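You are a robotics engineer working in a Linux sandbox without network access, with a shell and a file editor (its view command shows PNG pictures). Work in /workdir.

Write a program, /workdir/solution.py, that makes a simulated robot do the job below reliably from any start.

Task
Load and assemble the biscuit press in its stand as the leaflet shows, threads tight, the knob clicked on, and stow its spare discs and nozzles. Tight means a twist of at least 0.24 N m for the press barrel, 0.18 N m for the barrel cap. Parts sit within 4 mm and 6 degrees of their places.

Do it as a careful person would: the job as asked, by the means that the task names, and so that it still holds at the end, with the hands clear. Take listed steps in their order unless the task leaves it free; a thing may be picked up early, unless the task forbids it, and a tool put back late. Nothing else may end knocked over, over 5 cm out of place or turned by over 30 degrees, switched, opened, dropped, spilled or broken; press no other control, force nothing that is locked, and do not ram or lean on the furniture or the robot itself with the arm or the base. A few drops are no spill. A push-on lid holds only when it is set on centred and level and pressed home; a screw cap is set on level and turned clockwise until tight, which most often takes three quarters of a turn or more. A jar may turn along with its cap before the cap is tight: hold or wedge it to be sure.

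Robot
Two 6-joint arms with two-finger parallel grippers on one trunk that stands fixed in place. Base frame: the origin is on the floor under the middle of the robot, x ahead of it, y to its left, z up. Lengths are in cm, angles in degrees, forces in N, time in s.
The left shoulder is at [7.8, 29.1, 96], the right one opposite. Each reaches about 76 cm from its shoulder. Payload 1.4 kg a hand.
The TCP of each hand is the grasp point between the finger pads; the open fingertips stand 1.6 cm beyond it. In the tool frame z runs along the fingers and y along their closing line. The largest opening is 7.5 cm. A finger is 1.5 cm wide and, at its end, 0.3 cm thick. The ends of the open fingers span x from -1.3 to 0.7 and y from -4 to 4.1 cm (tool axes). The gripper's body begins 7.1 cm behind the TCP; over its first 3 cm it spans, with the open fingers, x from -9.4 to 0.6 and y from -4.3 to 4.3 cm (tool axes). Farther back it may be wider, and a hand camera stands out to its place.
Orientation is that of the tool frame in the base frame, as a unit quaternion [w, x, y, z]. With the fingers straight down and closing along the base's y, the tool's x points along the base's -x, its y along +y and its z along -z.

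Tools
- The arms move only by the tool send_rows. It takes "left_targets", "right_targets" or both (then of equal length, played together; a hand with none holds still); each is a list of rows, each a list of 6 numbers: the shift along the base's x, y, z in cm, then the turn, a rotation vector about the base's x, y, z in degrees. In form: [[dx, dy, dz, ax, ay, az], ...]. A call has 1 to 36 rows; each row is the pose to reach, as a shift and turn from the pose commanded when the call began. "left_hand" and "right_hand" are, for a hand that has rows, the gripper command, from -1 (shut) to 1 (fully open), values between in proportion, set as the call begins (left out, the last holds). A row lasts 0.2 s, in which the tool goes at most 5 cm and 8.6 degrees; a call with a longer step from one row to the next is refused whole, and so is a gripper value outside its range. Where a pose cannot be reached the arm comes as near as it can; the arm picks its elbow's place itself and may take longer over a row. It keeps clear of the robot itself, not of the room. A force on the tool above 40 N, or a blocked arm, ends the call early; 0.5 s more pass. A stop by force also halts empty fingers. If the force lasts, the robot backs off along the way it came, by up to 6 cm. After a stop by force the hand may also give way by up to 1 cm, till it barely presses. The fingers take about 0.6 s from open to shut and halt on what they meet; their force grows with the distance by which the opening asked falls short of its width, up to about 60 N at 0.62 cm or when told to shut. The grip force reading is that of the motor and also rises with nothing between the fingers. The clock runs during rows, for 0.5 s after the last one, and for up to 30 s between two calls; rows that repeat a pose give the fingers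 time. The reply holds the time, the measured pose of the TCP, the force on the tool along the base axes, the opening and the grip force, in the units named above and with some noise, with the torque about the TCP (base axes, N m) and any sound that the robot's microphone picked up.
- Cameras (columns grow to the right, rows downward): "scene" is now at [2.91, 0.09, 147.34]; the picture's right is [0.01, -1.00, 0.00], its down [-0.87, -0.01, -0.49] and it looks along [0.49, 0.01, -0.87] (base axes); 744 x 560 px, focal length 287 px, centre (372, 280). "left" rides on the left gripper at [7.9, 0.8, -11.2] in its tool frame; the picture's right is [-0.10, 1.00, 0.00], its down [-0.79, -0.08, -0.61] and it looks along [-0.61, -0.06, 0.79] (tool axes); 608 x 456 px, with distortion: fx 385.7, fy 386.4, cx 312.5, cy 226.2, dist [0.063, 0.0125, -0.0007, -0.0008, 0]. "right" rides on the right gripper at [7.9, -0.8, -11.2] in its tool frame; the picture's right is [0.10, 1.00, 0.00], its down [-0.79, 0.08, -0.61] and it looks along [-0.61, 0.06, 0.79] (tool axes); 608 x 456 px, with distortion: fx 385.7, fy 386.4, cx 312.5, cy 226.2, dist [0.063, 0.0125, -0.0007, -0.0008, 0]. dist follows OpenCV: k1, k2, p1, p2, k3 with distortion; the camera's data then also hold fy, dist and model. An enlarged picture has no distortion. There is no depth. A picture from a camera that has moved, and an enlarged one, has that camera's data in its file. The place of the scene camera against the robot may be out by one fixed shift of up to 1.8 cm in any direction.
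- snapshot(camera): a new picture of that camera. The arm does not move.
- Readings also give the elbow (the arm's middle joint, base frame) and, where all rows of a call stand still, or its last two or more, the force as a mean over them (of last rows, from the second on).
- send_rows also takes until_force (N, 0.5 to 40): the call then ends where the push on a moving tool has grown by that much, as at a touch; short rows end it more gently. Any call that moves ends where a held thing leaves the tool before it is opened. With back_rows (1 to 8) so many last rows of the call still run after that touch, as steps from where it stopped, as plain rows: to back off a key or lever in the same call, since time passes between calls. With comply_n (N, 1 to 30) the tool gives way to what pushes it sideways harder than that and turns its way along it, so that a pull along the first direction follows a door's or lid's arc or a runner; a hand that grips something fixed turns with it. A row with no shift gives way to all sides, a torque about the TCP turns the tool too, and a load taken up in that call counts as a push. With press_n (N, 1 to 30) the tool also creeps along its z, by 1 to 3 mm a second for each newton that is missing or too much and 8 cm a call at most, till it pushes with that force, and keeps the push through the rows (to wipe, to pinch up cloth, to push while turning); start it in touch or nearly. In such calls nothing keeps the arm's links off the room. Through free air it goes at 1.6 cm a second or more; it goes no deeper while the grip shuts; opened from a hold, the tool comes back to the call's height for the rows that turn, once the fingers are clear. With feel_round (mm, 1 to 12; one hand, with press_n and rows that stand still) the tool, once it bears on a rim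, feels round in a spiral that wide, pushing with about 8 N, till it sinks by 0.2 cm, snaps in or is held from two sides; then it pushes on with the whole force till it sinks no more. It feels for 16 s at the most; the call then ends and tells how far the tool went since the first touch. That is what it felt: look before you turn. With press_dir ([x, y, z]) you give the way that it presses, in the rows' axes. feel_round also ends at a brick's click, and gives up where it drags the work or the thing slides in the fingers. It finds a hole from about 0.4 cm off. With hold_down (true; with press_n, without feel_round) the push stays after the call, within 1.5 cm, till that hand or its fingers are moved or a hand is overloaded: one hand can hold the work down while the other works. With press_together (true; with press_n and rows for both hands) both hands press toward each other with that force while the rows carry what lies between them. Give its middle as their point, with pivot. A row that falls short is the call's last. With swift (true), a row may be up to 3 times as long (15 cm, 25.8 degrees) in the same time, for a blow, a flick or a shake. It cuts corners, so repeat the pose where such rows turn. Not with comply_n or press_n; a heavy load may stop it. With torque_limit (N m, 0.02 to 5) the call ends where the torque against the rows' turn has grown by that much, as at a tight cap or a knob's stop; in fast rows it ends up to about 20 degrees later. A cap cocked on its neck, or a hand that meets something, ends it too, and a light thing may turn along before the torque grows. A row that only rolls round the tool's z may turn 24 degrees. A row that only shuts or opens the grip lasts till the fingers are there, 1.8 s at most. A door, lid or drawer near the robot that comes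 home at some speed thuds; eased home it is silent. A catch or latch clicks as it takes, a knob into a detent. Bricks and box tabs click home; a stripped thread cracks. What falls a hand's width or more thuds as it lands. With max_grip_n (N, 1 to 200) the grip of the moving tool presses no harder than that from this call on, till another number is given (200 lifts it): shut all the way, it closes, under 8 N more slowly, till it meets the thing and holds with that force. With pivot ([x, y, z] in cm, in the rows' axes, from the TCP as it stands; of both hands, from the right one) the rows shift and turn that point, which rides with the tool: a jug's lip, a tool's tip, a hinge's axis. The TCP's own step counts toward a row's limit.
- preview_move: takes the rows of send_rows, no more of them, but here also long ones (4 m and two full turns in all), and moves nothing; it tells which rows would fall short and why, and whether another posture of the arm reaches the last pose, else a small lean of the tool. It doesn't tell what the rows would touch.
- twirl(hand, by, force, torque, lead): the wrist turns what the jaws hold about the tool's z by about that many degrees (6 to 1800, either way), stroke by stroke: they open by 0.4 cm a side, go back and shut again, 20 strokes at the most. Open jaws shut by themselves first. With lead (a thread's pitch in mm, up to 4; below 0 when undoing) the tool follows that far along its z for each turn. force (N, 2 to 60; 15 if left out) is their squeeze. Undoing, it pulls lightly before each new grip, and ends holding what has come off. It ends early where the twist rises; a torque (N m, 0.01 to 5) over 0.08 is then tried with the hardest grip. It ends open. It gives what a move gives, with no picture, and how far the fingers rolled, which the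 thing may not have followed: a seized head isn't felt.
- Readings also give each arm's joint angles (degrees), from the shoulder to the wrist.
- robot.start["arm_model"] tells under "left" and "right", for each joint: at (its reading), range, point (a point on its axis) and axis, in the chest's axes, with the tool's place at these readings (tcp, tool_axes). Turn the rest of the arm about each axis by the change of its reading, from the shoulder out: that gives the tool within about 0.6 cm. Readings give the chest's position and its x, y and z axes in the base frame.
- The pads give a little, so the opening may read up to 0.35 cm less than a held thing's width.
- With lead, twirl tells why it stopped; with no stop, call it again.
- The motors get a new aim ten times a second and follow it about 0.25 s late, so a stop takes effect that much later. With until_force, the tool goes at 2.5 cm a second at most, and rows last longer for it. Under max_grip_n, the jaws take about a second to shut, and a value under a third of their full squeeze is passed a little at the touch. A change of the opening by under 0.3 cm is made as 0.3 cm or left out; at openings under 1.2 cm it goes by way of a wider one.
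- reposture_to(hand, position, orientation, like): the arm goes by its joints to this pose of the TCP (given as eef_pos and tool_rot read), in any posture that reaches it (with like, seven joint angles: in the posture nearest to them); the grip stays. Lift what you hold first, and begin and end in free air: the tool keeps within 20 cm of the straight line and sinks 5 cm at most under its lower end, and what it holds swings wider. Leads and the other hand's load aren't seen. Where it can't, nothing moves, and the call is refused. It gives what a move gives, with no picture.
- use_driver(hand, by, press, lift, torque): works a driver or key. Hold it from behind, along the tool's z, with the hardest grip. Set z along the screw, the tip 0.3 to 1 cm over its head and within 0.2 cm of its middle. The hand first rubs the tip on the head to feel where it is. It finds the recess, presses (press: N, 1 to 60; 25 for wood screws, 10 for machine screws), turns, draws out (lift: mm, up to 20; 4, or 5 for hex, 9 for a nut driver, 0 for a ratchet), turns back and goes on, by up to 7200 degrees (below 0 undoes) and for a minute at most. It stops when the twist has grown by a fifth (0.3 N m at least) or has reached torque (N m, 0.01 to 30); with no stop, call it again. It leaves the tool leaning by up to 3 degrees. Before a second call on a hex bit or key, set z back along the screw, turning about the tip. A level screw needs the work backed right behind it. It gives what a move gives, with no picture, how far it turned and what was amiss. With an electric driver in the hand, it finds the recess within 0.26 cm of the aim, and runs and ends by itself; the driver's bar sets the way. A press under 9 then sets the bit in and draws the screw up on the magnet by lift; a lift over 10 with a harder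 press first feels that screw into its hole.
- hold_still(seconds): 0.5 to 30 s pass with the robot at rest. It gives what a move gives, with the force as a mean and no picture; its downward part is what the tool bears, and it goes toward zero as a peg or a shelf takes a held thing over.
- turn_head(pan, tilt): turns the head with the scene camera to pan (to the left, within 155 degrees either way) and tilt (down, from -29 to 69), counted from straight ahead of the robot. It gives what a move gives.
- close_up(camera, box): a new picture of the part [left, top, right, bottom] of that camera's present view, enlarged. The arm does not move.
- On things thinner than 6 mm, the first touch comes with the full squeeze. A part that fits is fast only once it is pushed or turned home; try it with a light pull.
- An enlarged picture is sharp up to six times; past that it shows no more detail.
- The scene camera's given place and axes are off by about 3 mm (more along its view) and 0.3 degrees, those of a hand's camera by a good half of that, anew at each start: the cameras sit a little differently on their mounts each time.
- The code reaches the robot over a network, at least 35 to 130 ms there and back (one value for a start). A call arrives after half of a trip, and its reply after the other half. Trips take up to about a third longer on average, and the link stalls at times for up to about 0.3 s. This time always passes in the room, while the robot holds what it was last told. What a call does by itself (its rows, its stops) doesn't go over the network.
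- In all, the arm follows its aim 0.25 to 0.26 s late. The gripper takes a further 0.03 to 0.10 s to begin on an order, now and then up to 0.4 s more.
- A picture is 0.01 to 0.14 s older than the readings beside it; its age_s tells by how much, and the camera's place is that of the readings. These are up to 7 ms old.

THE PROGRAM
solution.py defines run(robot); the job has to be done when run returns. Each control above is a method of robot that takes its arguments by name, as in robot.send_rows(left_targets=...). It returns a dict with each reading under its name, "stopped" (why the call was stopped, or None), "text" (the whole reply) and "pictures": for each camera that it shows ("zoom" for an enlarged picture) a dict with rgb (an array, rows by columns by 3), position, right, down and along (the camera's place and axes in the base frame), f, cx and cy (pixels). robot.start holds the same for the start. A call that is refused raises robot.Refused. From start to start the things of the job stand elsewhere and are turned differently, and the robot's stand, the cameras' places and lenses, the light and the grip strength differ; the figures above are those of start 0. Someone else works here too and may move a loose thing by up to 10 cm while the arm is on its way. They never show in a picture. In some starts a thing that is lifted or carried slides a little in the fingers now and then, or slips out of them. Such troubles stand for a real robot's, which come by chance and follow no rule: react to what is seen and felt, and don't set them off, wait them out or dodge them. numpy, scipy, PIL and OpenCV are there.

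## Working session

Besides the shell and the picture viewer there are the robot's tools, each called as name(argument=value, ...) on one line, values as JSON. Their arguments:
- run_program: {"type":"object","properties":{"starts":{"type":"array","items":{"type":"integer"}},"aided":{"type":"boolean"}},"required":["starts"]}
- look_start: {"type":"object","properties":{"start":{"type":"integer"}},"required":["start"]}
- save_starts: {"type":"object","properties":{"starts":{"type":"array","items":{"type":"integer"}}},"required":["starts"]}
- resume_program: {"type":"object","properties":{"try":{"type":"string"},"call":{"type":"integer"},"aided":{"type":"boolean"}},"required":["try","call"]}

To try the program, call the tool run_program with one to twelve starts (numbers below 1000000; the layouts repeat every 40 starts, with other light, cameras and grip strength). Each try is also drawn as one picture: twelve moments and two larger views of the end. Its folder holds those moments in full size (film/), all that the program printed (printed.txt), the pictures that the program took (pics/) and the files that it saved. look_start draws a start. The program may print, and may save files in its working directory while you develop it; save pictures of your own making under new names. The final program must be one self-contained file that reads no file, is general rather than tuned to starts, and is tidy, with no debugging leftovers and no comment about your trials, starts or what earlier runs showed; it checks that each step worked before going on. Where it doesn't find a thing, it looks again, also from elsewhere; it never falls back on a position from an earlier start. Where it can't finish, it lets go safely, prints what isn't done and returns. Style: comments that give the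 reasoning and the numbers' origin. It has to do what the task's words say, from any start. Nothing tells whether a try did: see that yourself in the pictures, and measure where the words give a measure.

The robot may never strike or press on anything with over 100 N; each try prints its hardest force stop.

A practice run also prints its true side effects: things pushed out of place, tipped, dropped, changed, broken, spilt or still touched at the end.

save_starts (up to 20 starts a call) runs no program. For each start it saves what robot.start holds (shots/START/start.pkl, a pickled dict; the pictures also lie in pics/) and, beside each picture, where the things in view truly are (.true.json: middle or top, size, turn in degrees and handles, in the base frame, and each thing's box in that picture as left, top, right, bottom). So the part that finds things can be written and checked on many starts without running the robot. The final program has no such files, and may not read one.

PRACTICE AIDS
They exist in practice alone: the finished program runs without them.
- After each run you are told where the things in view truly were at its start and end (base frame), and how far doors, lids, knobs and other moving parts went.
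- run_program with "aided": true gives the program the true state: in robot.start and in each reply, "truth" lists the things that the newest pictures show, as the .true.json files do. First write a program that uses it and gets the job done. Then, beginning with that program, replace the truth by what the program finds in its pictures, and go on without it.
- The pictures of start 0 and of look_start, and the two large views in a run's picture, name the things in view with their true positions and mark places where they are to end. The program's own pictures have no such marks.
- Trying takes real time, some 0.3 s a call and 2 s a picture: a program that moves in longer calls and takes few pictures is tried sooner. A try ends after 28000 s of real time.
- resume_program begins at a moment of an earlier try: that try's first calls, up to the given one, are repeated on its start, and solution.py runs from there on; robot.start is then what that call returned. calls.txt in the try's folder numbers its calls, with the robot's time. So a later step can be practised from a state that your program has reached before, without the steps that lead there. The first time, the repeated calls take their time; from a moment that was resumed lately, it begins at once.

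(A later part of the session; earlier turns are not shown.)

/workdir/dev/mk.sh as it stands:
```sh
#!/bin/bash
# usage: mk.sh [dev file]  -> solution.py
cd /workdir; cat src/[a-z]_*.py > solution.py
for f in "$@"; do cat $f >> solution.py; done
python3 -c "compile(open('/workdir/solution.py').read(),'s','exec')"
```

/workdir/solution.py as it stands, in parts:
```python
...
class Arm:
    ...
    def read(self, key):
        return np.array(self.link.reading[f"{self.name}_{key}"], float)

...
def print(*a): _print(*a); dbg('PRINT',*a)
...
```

```bash
cd /workdir; cat src/c_vision.py
```

```text
# ---------------------------------------------------------------------------
# Vision. A part's model is projected into a picture and moved until its edges
# lie on edges of the picture that have the right colours on both sides.
# ---------------------------------------------------------------------------

# Hue as (log R/G, log B/G) less that of the table top, which takes out the light's and the
# camera's cast; then the spread toward grey, where glare and shade move it, and across that.
GREY = (0.11, 0.03)
HUES = {
    "table": ((0.0, 0.0), 0.05, 0.05),
    "wood": ((0.32, -0.32), 0.145, 0.06),
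    "grey": ((0.09, 0.04), 0.07, 0.06),
    "white": ((0.12, 0.01), 0.06, 0.06),
    "glass": ((0.08, 0.04), 0.07, 0.05),
    "steel": ((0.02, 0.0), 0.13, 0.10),
    "teal": ((-0.78, 0.06), 0.33, 0.09),
    "red": ((1.05, -0.1), 0.38, 0.18),
    "dough": ((0.23, -0.5), 0.15, 0.065),
    "yellow": ((0.27, -1.15), 0.35, 0.12),
    "blue": ((-0.26, 0.48), 0.24, 0.11),
}


def camera_pose(shot):
    axes = np.array([shot["right"], shot["down"], shot["along"]]).T
    return pose(shot["position"], Rotation.from_matrix(axes).as_matrix())


class Picture:
    def __init__(self, shot, table_hue=None, shrink=1):
        self.shot, self.pose = shot, camera_pose(shot)
        self.focal = np.array([shot["f"], shot.get("fy", shot["f"])]) / shrink
        self.centre = np.array([shot["cx"], shot["cy"]]) / shrink - 0.5     # pixel indices count from its middle
        self.dist = np.array(shot.get("dist", np.zeros(5)), float)
        rgb = cv2.resize(np.asarray(shot["rgb"], np.float32), None, fx=1 / shrink, fy=1 / shrink, interpolation=cv2.INTER_AREA)
        self.rgb = cv2.GaussianBlur(rgb, (0, 0), 0.8)
        self.size = np.array(self.rgb.shape[1::-1])
        self.logs, self.burnt = np.log(self.rgb + 6), self.rgb > 250
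        hue = self.logs[..., [0, 2]] - self.logs[..., [1]]
        sound = ~self.burnt.any(2)
        self.table_hue, table_light = self.balance(hue[sound][::15], self.logs[sound][::15, 1], table_hue)
        self.hue, self.light = hue - self.table_hue, self.logs[..., 1] - table_light
        self.maps, self.shrunk = {}, {1: self}

    @staticmethod
    def balance(hue, light, guess):
        """Hue and brightness of the table top: the pale green nearest to the guess, or the greenest one."""
        bright = light > np.percentile(light, 90) - 0.8
        hue, light = hue[bright], light[bright]
        if guess is None:
            counts, edges, _ = np.histogram2d(*hue.T, bins=64, range=[(-0.32, 0.32)] * 2)
            counts = cv2.GaussianBlur(counts, (0, 0), 1.5)
            modes = np.argwhere((counts == cv2.dilate(counts, np.ones((5, 5)))) & (counts > 0.06 * counts.max()))
            guess = edges[modes[np.argmin(modes @ (2, 1))]] + 0.005
        for _ in range(4):
            weight = np.exp(-0.5 * ((hue - guess) ** 2).sum(1) / 0.025 ** 2) + 1e-9
            guess = weight @ hue / weight.sum()
        return guess.astype(np.float32), float(weight @ light / weight.sum())

    def coarse(self, body):
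        """This picture shrunk until the body is some 50 pixels across, for searching."""
        radius = np.ptp(body.corners, axis=0).max() / 2 * self.focal[0] / norm(body.pose[:3, 3] - self.pose[:3, 3])
        shrink = 4 if radius > 110 else 2 if radius > 45 else 1
        if shrink not in self.shrunk:
            self.shrunk[shrink] = Picture(self.shot, self.table_hue, shrink)
        self.shrunk[shrink].pose = self.pose
        return self.shrunk[shrink]

    def hue_off(self, material):
        """How far each pixel's hue is from a material's. Bright materials burn out in strong light, and
        a burnt-out channel may truly be up to half as bright again."""
        expected = np.float32(HUES[material][0])
        if material not in ("table", "wood", "dough"):
            return self.hue - expected
        offsets = np.insert(expected + self.table_hue, 1, 0)
        logs = np.minimum((self.logs - offsets).max(2, keepdims=True), self.logs - offsets + 0.4 * self.burnt)
        return logs[..., [0, 2]] - logs[..., [1]]

    def likeness(self, material):
        """How well each pixel's colour suits a material, from 0 to 1."""
        if material not in self.maps:
            if material == "black":
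                like = np.clip((-0.3 - self.light) / 0.3, 0, 1) * (norm(self.hue - (0.17, 0.07), axis=2) < 0.3)
            elif material == "mirror":      # polished steel takes on any colour that is near it
                like = 0.6 + 0.4 * self.likeness("steel")
            elif material == "plastic":     # white, or dark grey in the hand's shadow
                like = np.maximum(self.likeness("white"), 0.6 * np.clip((-0.45 - self.light) / 0.3, 0, 1) * (norm(self.hue - GREY, axis=2) < 0.25))
            elif material == "hollow":      # the inside of a nozzle is dark, unless light comes in from below
                like = 0.7 + 0.3 * self.likeness("black")
            elif material == "thread":      # white ridges on clear plastic: lighter than all that is near them
                lighter = cv2.GaussianBlur(self.light, (0, 0), 1) - cv2.GaussianBlur(self.light, (0, 0), 9)
                like = np.clip(lighter / 0.1, 0, 1) * (norm(self.hue - HUES["white"][0], axis=2) < 0.15)
            else:
                mean, along, across = HUES[material]
                a = unit(np.subtract(mean, GREY))
                off = self.hue_off(material) @ np.float32([a / along, [a[1] / across, -a[0] / across]]).T
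                like = np.exp(-(off ** 2).sum(2) ** 2 / 16)
                if norm(mean) < 0.2:        # as neutral as the black fingers, but far brighter
                    like *= np.clip((self.light + (1.3 if material == "steel" else 0.9)) / 0.3, 0, 1)
                else:                       # deep shade has no hue to go by
                    like = np.maximum(like, 0.5 * np.clip((-1.1 - self.light) / 0.4, 0, 1))
                if material == "white":
                    like *= np.clip(0.7 + self.light * 1.2, 0.7, 1)
            self.maps[material] = like.astype(np.float32)
        return self.maps[material]

    def project(self, points):
        """Pixels of points given in the camera's frame."""
        x, y = (points[..., :2] / np.maximum(points[..., 2:], 0.5)).T
        k1, k2, p1, p2, k3 = self.dist
        r2 = np.minimum(x * x + y * y, 2)
        scale = 1 + r2 * (k1 + r2 * (k2 + r2 * k3))
        return np.array([x * scale + 2 * p1 * x * y + p2 * (r2 + 2 * x * x),
                         y * scale + 2 * p2 * x * y + p1 * (r2 + 2 * y * y)]).T * self.focal + self.centre

    def pixel(self, points):
        return self.project(apply(inv(self.pose), points))

    def rays(self, pixels):
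        """Unit rays through pixels, in the camera's frame."""
        flat = (np.array(pixels, float).reshape(-1, 1, 2) - self.centre) / self.focal
        flat = cv2.undistortPoints(flat, np.eye(3), self.dist)[:, 0]
        return unit(np.c_[flat, np.ones(len(flat))])

    def at_height(self, pixels, z):
        rays = self.rays(pixels) @ self.pose[:3, :3].T
        return self.pose[:3, 3] + rays * (z - self.pose[2, 3]) / np.minimum(rays[:, 2:], -0.05)


def sample(image, pixels):
    pixels = np.ascontiguousarray(pixels, np.float32)
    return cv2.remap(image, pixels, None, cv2.INTER_LINEAR, borderMode=cv2.BORDER_REPLICATE)


def spread(shift, turn):
    """A pose's covariance from standard deviations of its shift (cm) and turn (degrees)."""
    return np.diag(np.r_[np.ones(3) * shift, np.ones(3) * turn] ** 2)


EXACT = spread(1e-3, 1e-3)


class Body:
    """A shape at a pose. A held one rides with the camera, so the camera's error does not move it."""

    def __init__(self, solids, T, held=False):
        self.solids, self.pose, self.held = solids, T, held
        self.corners = np.vstack([solid.corners for solid in solids])


def cast(placed, rays):
    """For rays from the camera and (solids, pose in the camera's frame) pairs:
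    the distance, the pair's index, the material and the normal of the nearest hit."""
    depth, owner = np.full(len(rays), np.inf), np.full(len(rays), -1)
    material, normal = np.full(len(rays), "", "U8"), np.zeros((len(rays), 3))
    for index, (solids, T) in enumerate(placed):
        eye, local = inv(T)[:3, 3], rays @ T[:3, :3]
        for solid in solids:
            to_middle = solid.middle - eye
            near = np.flatnonzero(to_middle @ to_middle - (local @ to_middle) ** 2 < solid.radius ** 2)
            if len(near):
                distance, facing = solid.hit(eye, local[near])
                wins = distance < depth[near]
                near = near[wins]
                depth[near], owner[near], material[near] = distance[wins], index, solid.material
                normal[near] = facing[wins] @ T[:3, :3].T
    return depth, owner, material, normal


class Outline:
    """The visible edge points of the first placed body, with the material on either side of each."""

    def __init__(self, picture, placed, most=600):
        solids, T = placed[0]
        spacing = max(4 * norm(T[:3, 3]) / picture.focal[0], 0.12)
        points, tangents, smooth = edge_samples(solids, inv(T)[:3, 3], spacing)
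        points, tangents = apply(T, points), tangents @ T[:3, :3].T
        pixels = picture.project(points)
        keep = (points[:, 2] > 3) & (pixels > 5).all(1) & (pixels < picture.size - 6).all(1)
        self.framed = keep.mean()
        points, tangents, smooth, pixels = points[keep], tangents[keep], smooth[keep], pixels[keep]
        across = unit(np.cross(points, tangents))
        normals = unit(picture.project(points + 0.01 * across) - pixels)
        along = unit(picture.project(points + 0.01 * tangents) - pixels)
        normals = unit(normals - along * (normals * along).sum(1, keepdims=True))

        # One ray to each point tells whether it is in sight; one to either side what borders on it.
        reach, offset = norm(points, axis=1), 1.6 / picture.focal[0]
        rays = unit(np.vstack([unit(points) + side * offset * across for side in (-1, 1, 0)]))
        depth, owner, material, facing = (a.reshape(3, len(points), *a.shape[1:]) for a in cast(placed, rays))
        in_sight = depth[2] > reach - 0.08
        covered = (depth[:2] < reach - np.where(owner[:2] == 0, np.where(smooth, 2.0, 0.8), 0.15)).any(0)
        own = (owner[:2] == 0) & (depth[:2] < reach + 0.8)
        crease = ((facing[0] * facing[1]).sum(1) < 0.7) | ~own.all(0) | (material[0] != material[1])
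        keep = np.flatnonzero(in_sight & ~covered & own.any(0) & crease)
        self.length = len(keep) * spacing
        keep = keep[np.linspace(0, len(keep) - 1, min(most, len(keep))).astype(int)]
        self.points, self.pixels, self.normals, self.material = points[keep], pixels[keep], normals[keep], material[:2, keep]
        # A mere change of shading is a weaker clue than a change of colour.
        self.weight = np.where(self.material[0] == self.material[1], 0.4, 1.0)

    def colour_match(self, picture, pixels):
        """How well the colours beside the given places (points x trials x 2) suit each edge point."""
        match = np.ones(pixels.shape[:2], np.float32)
        for first, second in set(zip(*self.material)):
            rows = (self.material[0] == first) & (self.material[1] == second)
            for side, this, other in ((-1, first, second), (1, second, first)):
                beside = pixels[rows] + 2.2 * side * self.normals[rows, None]
                if this and (this, other) != ("glass", "thread"):
                    match[rows] *= 0.15 + 0.85 * sample(picture.likeness(this), beside)
                elif other not in ("mirror", "hollow", "glass"):
                    match[rows] *= 1 - 0.7 * sample(picture.likeness(other), beside)
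        return match

    def contrast(self, picture, pixels):
        """Strength of the picture's edge across the outline at the given places; 1 is a faint edge."""
        n = self.normals[:, None]
        t = n[..., ::-1] * (1, -1)
        step = sum(sample(picture.rgb, pixels + 0.7 * n + k * t) - sample(picture.rgb, pixels - 0.7 * n + k * t)
                   for k in (-1.5, 0, 1.5))
        return norm(step, axis=2) / (0.1 * sample(picture.rgb, pixels).mean(2) + 5)

    def candidates(self, picture, window):
        """Up to three edges of the picture along each point's normal: their offsets and merits."""
        offsets = np.arange(-window, window + 0.1, 0.5)
        pixels = self.pixels[:, None] + offsets[:, None] * self.normals[:, None]
        strength = self.contrast(picture, pixels)
        before, here, after = strength[:, :-2], strength[:, 1:-1], strength[:, 2:]
        merit = ((here > before) & (here >= after)) * here ** 2 / (1 + here ** 2) * self.colour_match(picture, pixels[:, 1:-1])
        exact = offsets[1:-1] + 0.25 * (before - after) / np.minimum(before - 2 * here + after, -1e-6)
        best = np.argsort(-merit, axis=1)[:, :3]
        return np.take_along_axis(exact, best, 1), np.take_along_axis(merit, best, 1)

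    def best_shift(self, picture, radius):
        """The shift of the whole outline (pixels) at which it suits the picture best, and how well."""
        shift = np.zeros(2)
        for span, pitch in ((radius, max(2.5, radius / 20)), (2, 1.0)):
            grid = np.arange(-span, span + 0.1, pitch)
            shifts = shift + np.stack(np.meshgrid(grid, grid), -1).reshape(-1, 2)
            pixels = self.pixels[:, None] + shifts
            strength = self.contrast(picture, pixels) ** 2
            merit = self.weight @ (strength / (1 + strength) * self.colour_match(picture, pixels))
            shift = shifts[np.argmax(merit)]
        return shift, merit.max() / self.weight.sum()


class Fit:
    """The most likely poses of a body and of the camera, given a picture and how sure both were before.
    score: the share of the body's visible outline that the picture bears out; evenness: how the outline's worse half
    compares with that; seen: the outline's length in cm; framed: the share of the body that lies within the picture."""

    def __init__(self, picture, body, covariance, others, camera_covariance=EXACT):
        self.picture, self.body, self.others, self.start = picture, body, others, (picture.pose, body.pose)
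        self.prior = self.information = np.linalg.inv(block_diag(camera_covariance, covariance))
        self.state, self.score, self.evenness, self.seen, self.framed = np.zeros(12), 0.0, 0.0, 0.0, 0.0

    @property
    def camera(self):
        return nudged(self.start[0], self.state[:6])

    @property
    def camera_covariance(self):
        return np.linalg.inv(self.information)[:6, :6]

    @property
    def pose(self):
        return nudged(self.start[1], self.state[6:])

    def placed(self):
        views = inv(self.camera), inv(self.start[0])
        return [(b.solids, views[b.held] @ T) for b, T in [(self.body, self.pose)] + [(b, b.pose) for b in self.others]]

    def jacobian(self, picture, P, directions):
        """Pixels that each point moves along its direction for a unit change of the state."""
        R = self.camera[:3, :3]
        pull = picture.focal[0] / P[:, 2:] * np.c_[directions, -(directions * P[:, :2]).sum(1) / P[:, 2]]
        arms = P, P - apply(inv(self.camera), self.pose[:3, 3])
        camera, body = (np.c_[pull @ R.T, np.radians(np.cross(arm, pull) @ R.T)] for arm in arms)
        return np.c_[-camera, body]

    def slide(self, reach):
        """Slides the whole outline up to reach (cm) across the picture to where it suits best."""
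        picture = self.picture.coarse(self.body)
        outline = Outline(picture, self.placed(), 110)
        if len(outline.points) >= 8:
            shift, self.score = outline.best_shift(picture, reach * picture.focal[0] / outline.points[:, 2].mean())
            J = np.array([self.jacobian(picture, outline.points, np.tile(d, (len(outline.points), 1))).mean(0) for d in np.eye(2)])
            self.state += np.linalg.solve(self.prior + J.T @ J, J.T @ shift - self.prior @ self.state)
        return self

    def refine(self):
        coarse = self.picture.coarse(self.body)
        for picture, window, widths in ((coarse, 8, (4, 3, 2, 1.5)), (coarse, 4, (2, 1.5, 1)),
                                        (self.picture, 6, (3, 2, 1.5, 1)), (self.picture, 3, (1, 0.7, 0.7, 0.6))):
            outline = Outline(picture, self.placed())
            self.score, self.seen, self.framed = 0.0, outline.length, outline.framed
            if len(outline.points) < 8:
                break
            J, change = self.jacobian(picture, outline.points, outline.normals), np.zeros(12)
            offsets, merits = outline.candidates(picture, window)
            for width in widths:
                vote = merits * np.exp(-0.5 * ((offsets - (J @ change)[:, None]) / width) ** 2)
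                share = vote / (vote.sum(1, keepdims=True) + 0.15)
                trust = share.sum(1) * outline.weight / max(width, 1.0) ** 2
                target = (share * offsets).sum(1) / (share.sum(1) + 1e-9)
                self.information = self.prior + J.T @ (J * trust[:, None])
                change = np.linalg.solve(self.information, J.T @ (trust * target) - self.prior @ self.state)
            self.state += change
            support = (merits * (np.abs(offsets - (J @ change)[:, None]) < 1.3)).max(1)
            self.score = support @ outline.weight / outline.weight.sum()
            centred = outline.pixels - outline.pixels.mean(0)
            halves = np.array_split(np.argsort(centred @ np.linalg.svd(centred, full_matrices=False)[2][0]), 2)
            self.evenness = min(np.average(support[half], weights=outline.weight[half]) for half in halves) / (self.score + 1e-6)
        self.score *= np.sqrt(self.colour_share(0))
        return self

    def colour_share(self, index):
        """How well the colours suit the body within its outline (index 0), or bare table around it (index -1)."""
        placed = self.placed()
        pixels = self.picture.project(apply(placed[0][1], self.body.corners))
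        margin = 0.2 * np.ptp(pixels, axis=0) * (index < 0)
        low, high = np.clip([pixels.min(0) - margin, pixels.max(0) + margin], 0, self.picture.size - 1)
        grid = np.stack(np.meshgrid(*np.linspace(low, high, 22).T), -1).reshape(-1, 2)
        _, owner, material, _ = cast(placed, self.picture.rays(grid))
        like = [sample(self.picture.likeness(m or "table"), grid[None, (owner == index) & (material == m)])[0]
                for m in set(material[owner == index]) - {"glass", "thread"}]
        return np.concatenate(like + [np.full(12, 0.6)]).mean()     # a few pixels alone tell little


def track(picture, body, covariance, others, reach, camera_covariance=EXACT, if_moved=None):
    """Fits a body where it is thought to be and, in case it has moved, up to reach (cm) from there.
    The second fit can be caught by a shadow or a print, so it has to be clearly the better one to count."""
    near = Fit(picture, body, covariance, others, camera_covariance).refine()
    far = Fit(picture, body, covariance if if_moved is None else if_moved, others, camera_covariance).slide(reach).refine()
    return far if far.score > (1.4 if body.held else 1.15) * near.score + 0.01 else near
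```

```bash
cd /workdir; dev/mk.sh; python3 - <<'EOF'
import ast,re,collections
s=open('/workdir/solution.py').read(); t=ast.parse(s)
names=collections.Counter(re.findall(r'[A-Za-z_]\w*',re.sub(r'""".*?"""|#[^\n]*','',s,flags=re.S)))
print('once:',[n for n,c in names.items() if c==1 and any(isinstance(x,(ast.FunctionDef,ast.ClassDef)) and x.name==n or isinstance(x,ast.Name) and x.id==n and isinstance(x.ctx,ast.Store) or isinstance(x,ast.Attribute) and x.attr==n and isinstance(x.ctx,ast.Store) or isinstance(x,ast.alias) and x.name==n or isinstance(x,ast.arg) and x.arg==n for x in ast.walk(t))])
for f in ast.walk(t):
    if isinstance(f,ast.FunctionDef):
        st={x.id for x in ast.walk(f) if isinstance(x,ast.Name) and isinstance(x.ctx,ast.Store)}|{a.arg for a in f.args.args}
        ld={x.id for x in ast.walk(f) if isinstance(x,ast.Name) and isinstance(x.ctx,ast.Load)}
        if st-ld-{'_','self'}: print('unused in',f.name,st-ld-{'_','self'})
L=[len(l) for l in s.split('\n')]
print({k:sum(l>k for l in L) for k in (120,125,130,135,140,150)},len(L))
print('no docstring:',[f.name for f in ast.walk(t) if isinstance(f,(ast.FunctionDef,ast.ClassDef)) and not ast.get_docstring(f) and f.end_lineno-f.lineno>6])
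EOF
awk 'length>130{print FILENAME":"FNR": "$0}' src/*.py | sed 's/src\///; s/_[a-z]*\.py//'
```

```text
once: ['numpy', 'Y', 'run']
{120: 107, 125: 62, 130: 36, 135: 22, 140: 9, 150: 1} 2368
no docstring: ['Solid', 'block', 'Picture', 'stand_solids', 'make_parts', 'Arm', 'Handler', 'Job', 'run', '__init__', '__init__', 'refine', '__init__', '__init__', 'picture', 'go', 'set_down', 'pick', 'close_on', 'click_on', 'put', 'carry_out']
c:88:                 like = np.maximum(self.likeness("white"), 0.6 * np.clip((-0.45 - self.light) / 0.3, 0, 1) * (norm(self.hue - GREY, axis=2) < 0.25))
c:288:             J = np.array([self.jacobian(picture, outline.points, np.tile(d, (len(outline.points), 1))).mean(0) for d in np.eye(2)])
d:57:         corners = np.array([[(x, side * (opening / 2 + 0.04 + y), z) for x, y in ((front, thick), (back, 0), (front, 0), (back, 0.5 * thick))]
d:72:     def __init__(self, name, solids, colour, mark, grips=(0,), reach=0.0, width=0.0, shut=0.0, squeeze=25, period=0, two_sided=False):
d:113:         Part("cap", [turned("teal", 0, 1.2, 2.7, bore=2.27), turned("teal", 1.2, 1.5, 2.7, bore=0.48)], "teal", 1.2, [0.9, 0.4], 0.6, 5.4),
d:114:         Part("barrel", [turned("glass", 0.01, 10, 2.2, bore=2.0, edges="f"), turned("teal", 1.3, 2.0, 2.23, bore=2.15, edges="bt"),
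d:155:     turns = (about(1, np.arange(20, 91 if part.two_sided else 161, 20))[:, None] @ about(2, np.arange(0, part.period or 1, 30))).reshape(-1, 3, 3)
e:162:         """Rows count from the commanded pose, which gets uncertain by a stop or a row that falls short; this commands a known one."""
e:243:             if norm(miss[:2]) > max(sideways, 0.3) or abs(miss[2]) > height or count < 7 and norm(step_between(self.tool(), T)[3:]) > 1.2:
f:115:             low = np.clip(1 - (centres[..., 2] - balls[:, 3] - self.table) / 4, 0, 1)       # things of other jobs are up to 3.5 cm high
f:169:     shift = np.clip(np.abs(tilts) / 45, 0, 1)[:, None] * 0.8 * (corners[np.arange(len(R)), corners[..., 2].argmin(1)] - R @ TIP) + R @ TIP
g:92:     spots = [(pixel, min(0.6 * part.radius, 2.2) + 0.8) for pixel in colour_spots(picture, part, room, twins + [b for b in bodies if b.held])]
g:97:             if np.abs(np.subtract(floors, top)).min() > 1.5 and gaps_to(body, picture.at_height(pixel, top + part.mark), np.zeros(1)) < part.mark + 1:
g:100:             for fit in fits_at(picture, part, pixel, resting_poses(part) + leaning_poses(part), floor, spread((3, 3, 1), 8), reach, bodies):
g:106:                 if all(norm(middle - twin.middle) > 1.5 for twin in twins) and (part.name != "plunger" or room.gaps_to_backdrop(behind) > 2):
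g:118:     """Marks from an overview where the table is bare, where other things stand on it, and where it ends at a leaflet or the wall."""
h:26:         corners = view.pixel([(centre[0] + i * half[0], centre[1] + j * half[1], self.room.table) for i in (-1, 1) for j in (-1, 1)])
h:68:             return turned_rack.pose, [max((Fit(picture, Body(disc.solids, turned_rack.pose @ place), lying(0.4, 2, 2), [turned_rack])
h:110:             fit = self.accept(self.stand, [Fit(picture, Body(self.stand.solids, f.pose), spread(2, 3), [hand]).refine() for f in fits])
h:128:                 self.accept(part, [Fit(tile, part, lying(0.7, 5), neighbours(tile, part, others)).slide(1.0).refine() for tile in tiles])
h:289:         firm, slid = (axes @ doubt @ axes.T for doubt in (spread((0.15, 0.1, 0.1), (0.7, 1.5, 0.7)), spread((0.6, 0.2, 0.6), (2, 6, 2))))
h:311:         costs = self.room.cost(arm, tools, hand_balls(FULL_OPENING), self.room.bodies(), 5) * 3 + ((steep - slant) / (10 + 0.4 * slant)) ** 2
i:41:             take = self.grip_costs(arm, sources, grips, min(width + 2, FULL_OPENING), HOVER + 1, others + [Body(part.solids, source)])
i:53:                 swings = np.nan_to_num(cdist(arm.solve(sources @ grip), arm.solve(ends @ grip)))        # among equals, the shortest way
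i:64:         space = np.min([gaps_to(body, points, np.zeros(len(xy))) for body in room.bodies(part)] + [room.look_up(room.bare, xy)], axis=0)
i:125:         places = np.concatenate([pose((x, 4 * giver.side, self.room.table + z), about(2, yaw * giver.side) @ about(1, 90)) @ upright((0, 0, 0), np.arange(0, 360, 15))
i:269:                 if self.sight(arm, picture, receiver, spread((0.05, 0.05, 0.03), (0.8, 0.8, 1) if receiver.name == "plunger" else 0.3), 0.4):
j:125:         return pose(cap.pose[:3, 3] + Z * (cap.height + up) - R @ TIP_CORNERS[0] - (0.15 + back) * unit(R[:, :, 2] * (1, 1, 0)), R)
j:143:                 costs = sum(room.cost(pusher, self.pushes(up), hand_balls(0), room.bodies(self.parts["knob"]), 4) for up in (0, 3))
j:158:         for opening, back, up in ((3, 2.5, 1), (3, 0, 1), (3, 0, 0.4), (1.5, 0, 0.3)):     # coming in lower, they may drag the cap along
j:214:             left = self.lower(arm, pose(spiral(count, 0.05)) @ self.stand.pose @ goal @ inv(arm.hold), step.rim, 0.08 + 0.015 * count)
j:231:             return track(picture, ring, spread((0.07, 0.07, 0.4), 0.3), neighbours(picture, ring, self.in_view(arm)), 0.4).pose[2, 3]
j:289:         red = cv2.morphologyEx((sample(picture.likeness("red"), grid) > 0.6).astype(np.uint8), cv2.MORPH_OPEN, np.ones((3, 3), np.uint8))
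j:308:             return part.pose if Fit(picture, part, EXACT, neighbours(picture, part, self.in_view(arm))).colour_share(0) > 0.72 else None
j:329:                 if norm(shift * (1, 1, 0.5 if part.name == "barrel" else 1)) < 0.4 and lean < 8:      # clear walls show their height poorly
j:346:             return pose(apply(ring.pose, Z * ring.height) + (up + 0.69 * np.abs(R[..., 2, :1])) * Z - R @ TIP, R).reshape(-1, 4, 4)
```

```bash
cd /workdir; awk 'length>120 && length<=130{print FILENAME":"FNR": "$0}' src/*.py | sed 's/src\///; s/_[a-z]*\.py//; s/:  */: /'
```

```text
c:36: rgb = cv2.resize(np.asarray(shot["rgb"], np.float32), None, fx=1 / shrink, fy=1 / shrink, interpolation=cv2.INTER_AREA)
c:199: self.points, self.pixels, self.normals, self.material = points[keep], pixels[keep], normals[keep], material[:2, keep]
c:230: merit = ((here > before) & (here >= after)) * here ** 2 / (1 + here ** 2) * self.colour_match(picture, pixels[:, 1:-1])
c:314: self.evenness = min(np.average(support[half], weights=outline.weight[half]) for half in halves) / (self.score + 1e-6)
c:335: far = Fit(picture, body, covariance if if_moved is None else if_moved, others, camera_covariance).slide(reach).refine()
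d:62: solids[-1].lines = [corners[k:k + 2, 0]] * (k < 3) + [corners[k:k + 2, 1]] * (k < 2) + [corners[0, 1:3]] * (k == 0)
d:68: grips: heights on the axis that the pads close on, the usual one first; reach: how far the fingertips go past that point.
d:75: self.grips, self.grip, self.reach, self.width, self.shut, self.squeeze = grips, grips[0], reach, width, shut, squeeze
d:101: return Part(f"{colour} disc", [turned(colour, 0, 0.4, DISC_RADIUS - 0.02)], colour, 0.4, [0.2], 0.2, 4.4, two_sided=True)
d:104: return Part(name, [turned("mirror", 0, 1.29, 1.25), turned("mirror", 1.29, 3.8, 1.25, 0.54, bore=0.44, edges="ft"),
d:123: turned("plastic", 2.52, 2.72, 1.8, 1.6, edges="ft"), turned("plastic", 2.72, 2.9, 1.6, 1.35, edges="t")],
e:143: # A row may be 5 cm and 8.6 degrees long. A load is carried at half that speed, so it doesn't fly far if it slips.
e:148: count = int(max(norm(steps[:, :3], axis=1).max() / longest[0], norm(steps[:, 3:], axis=1).max() / longest[1])) + 1
e:166: self.link.call("reposture_to", hand=self.name, position=T[:3, 3].tolist(), like=self.read("joint angles").tolist(),
e:192: """Takes the joints from the first point of a path through the others, pushing straight down, and keeps the push.
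e:254: """Lifts the hand straight up or, at full stretch, by swinging the whole arm up: about 1.2 degrees for each cm."""
f:7: FINGER_BALLS = np.array([(0.55, 0.14, 1.45, 0.16), (-0.6, 0.14, 1.45, 0.16), (0.45, 0.2, 0.6, 0.25), (-1.2, 0.2, 0.6, 0.25),
f:8: (0.35, 0.3, -0.6, 0.35), (-2.0, 0.3, -0.6, 0.35), (0.1, 0.7, -2.4, 0.7), (-2.8, 0.6, -2.4, 0.7),
f:13: + [(-4.4, 0, -13, 4.5), (-4.4, 0, -18, 5.0), (8.4, 0, -12.2, 2.9), (5.2, 0, -13, 1.8), (2, 0, -13.3, 1.8)])
f:27: to_plate = np.hypot(np.maximum(points[..., 0] - PLATE_EDGE, 0), points[..., 2] - points[..., 2].clip(PLATE_BOTTOM, PLATE_TOP))
f:29: to_shoulder = np.hypot(np.maximum(norm(local[..., :2], axis=-1) - 6.3, 0), local[..., 2] - local[..., 2].clip(-10, 2))
f:45: """Centres and radii of the hand's balls and of four round the wrist and the forearm, at each set of joint angles."""
f:114: gap, centres = self.clearance(arm, q[fine], balls, bodies), apply(poses.reshape(-1, 4, 4)[fine], balls[:, :3])
f:127: q = np.vstack([np.linspace(a, b, int(np.abs((b - a) * scale).max() / 1.5) + 2) for a, b in zip(points, points[1:])])
f:137: vias = start + shares * (goal - start) + size * random.normal((0, -10, -2, 4, 0, 0), (7, 8, 10, 12, 8, 14), (60, 6))
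f:138: vias = np.vstack([vias] + [arm.solve(lifted(arm.tool(q), size * h)) for q in (start, goal) for h in (4, 7, 10)])
f:153: R = about(2, 90) @ about(1, np.arange(-tilt, tilt + 1, 7.5)) @ DOWN        # closing along x, across the ring's flats
f:164: """Tool poses in a disc's frame that take it by its rim off a flat top, with the fingertips' lowest corners on that top."""
g:53: heat = heat * np.clip(np.hypot(*np.gradient(picture.light)) * 25 - 0.4, 0, 1) * cv2.blur(table, (int(20 * size) + 1,) * 2)
g:58: heat *= (room.look_up(room.backdrop, ground[..., :2] - (3, 0)) > 0) & (room.look_up(room.beyond, ground[..., :2]) < 4)
g:90: """Fits of a part at any tilt, on the table or on other things: at each spot of its colour, and round a given place."""
g:101: # The cap and the ring have the same outline either way up; the way that explains more edges is the true one.
g:102: flipped = Fit(picture, Body(part.solids, fit.pose @ part.end_over_end), spread(0.3, 3), fit.others).refine()
g:105: behind = picture.at_height(picture.pixel([middle]), room.table)[0]      # a leaflet's margin looks like a rod
g:114: return 0.7 ** doubts * fit.score * np.sqrt(min(fit.evenness / 0.8, 1)) * in_view * min(0.4 + fit.colour_share(-1), 1)
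g:122: top = (top & binary_fill_holes(top & ~glare)).astype(np.float32)        # sheer white counts only amid the table's green
g:129: outline = cv2.fillConvexPoly(np.ones(room.SHAPE, np.uint8), cv2.convexHull(cv2.findNonZero(top.astype(np.uint8))), 0)
h:69: .slide(0.8).refine() for place in places), key=lambda f: f.score) for disc in discs]
h:86: """Finds the table and the parts with the head camera, the arms swung out of its way; then calibrates the arms."""
h:104: """A fit of the stand, by the head camera or else by a hand's, and by how many degrees that camera may be off level."""
h:121: if part.pose is None or part.seat is not None or part.name == "saucer" or part.carrier is self.parts["drying block"]:
h:149: looks = (self.sight(arm, look, part, spread(0.6, 4), 1.6) for look in self.views(arm, part.middle, 22, 3))
h:169: return lifted(exact, -gap) if angle(T[:3, 2], R[:, 2]) < (25 if alone else 7) and abs(gap) < (1 if alone else 0.45) else T
h:172: """Yields hand camera pictures, each with the hand in it, until all the table within reach has been in clear view.
h:176: unseen = unseen[(room.look_up(room.beyond, unseen[:, :2]) < 3) & (room.look_up(room.backdrop, unseen[:, :2]) > 2)]
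h:291: shape = Body(squashed_dough(arm.hold[1, :3], arm.opening + 0.08), part.pose, True) if part.name == "dough" else part
h:307: R = (about(2, np.arange(0, 360, 15))[:, None] @ about(1, np.array([-30, -15, 0, 15, 30])) @ DOWN).reshape(-1, 3, 3)
h:308: sights = arm.mount[:3, 3] + distance * unit(np.array([-0.45, 0, 0.9]))      # between the fingers, ahead of their tips
h:328: shifts = np.array([a * back + b * np.cross(Z, back) for a in (0, -2, -4, 3, 6, 9, 12, 16) for b in (0, -3.5, 3.5)])
i:43: take[fine] += 0.4 * self.room.cost(arm, (sources[:, None] @ grips)[fine], hand_balls(width), others)      # once shut
i:79: return part.height < 0.5 and abs(T[2, 2]) > 0.97 and all(norm((T - top)[:3, 3]) > 1.5 for top in self.pedestal())
i:103: sides = [(spots[k] @ upright((0, 0, 0), yaw) @ rest, k) for k in np.argsort(onward)[:5] for yaw in range(0, 360, 45)
i:121: gaps = np.array([[(cdist(apply(giver.hold @ spin @ grip, balls[:, :3]), balls[:, :3]) - balls[:, 3] - balls[:, 3:]).min()
i:178: found = self.sight(arm, picture, part, lying(shift, 8, 0.3 if part.tilt < 5 or part.name == "barrel" else 2), reach)
i:185: """Brings the open fingers round a part, guided by the hand's camera. Tells whether a last look still shows it there."""
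i:195: if not any(self.sight_loose(arm, picture, part, 1.0, 2.5) for picture in self.views(arm, part.middle, 24, 2)):
i:210: if self.lies_flat(part, part.pose):        # its rim is only 4 mm high, so the fingertips feel for what it lies on
j:43: costs = costs + (angle_from_down(grips[:, :3, 2]) / 31) ** 2       # a tilted hand has to swing round as it turns
j:58: then bit by bit. idle collects what the twist reads on a free thread. Returns the angle and the twist at the end.
j:64: further = min(turned + (STRIDE / 4 if stopped or felt > 0.12 else STRIDE if felt > 0.06 else length), length)
j:65: path = arm.solve(clockwise(at, np.linspace(turned, further, max(int((further - turned) / 3), 3) + 1)) @ grip)
j:128: """Tool poses, leaning by up to 45 degrees, with the lowest corner of the shut fingertips so far above the knob."""
j:133: return pose(apply(knob.pose, Z * knob.height) + up * Z - corners[corners[..., 2].argmin(0), np.arange(len(R))], R)
j:140: holds = sum(room.cost(holder, T, hand_balls(3), others, 2) for T in (self.side_grips(), self.side_grips(4, 1.5)))
j:145: costs[fine] += [holds[grip] + (angle_from_down(T[:3, 2]) / 25) ** 2 + (pusher.give(pusher.solve(T)) / 0.55) ** 4
j:155: """Pinches the rod with the fingers resting on the cap. A push on the knob then goes into the cap, not the dough."""
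j:272: elif part.name == "red disc":       # it is dropped in, with the lower corners of the fingertips just above the rim
j:282: """The pose of a disc dropped into the ring: flat, or hanging with one edge on the rim and the other in the hole.
j:319: further = self.views(near, part.middle, 28, 2, slant=0) if part.name == "dough" else self.views(near, part.middle, 24, 2)
j:347: costs = np.array([self.room.cost(arm, tools(0), hand_balls(5.3), self.room.bodies(disc, ring)) for arm in self.arms])
j:388: if part.seat is not None or any(norm((place - (self.stand.pose @ step.seat)[:3, 3])[:2]) < 4 for place in part.leads):
```

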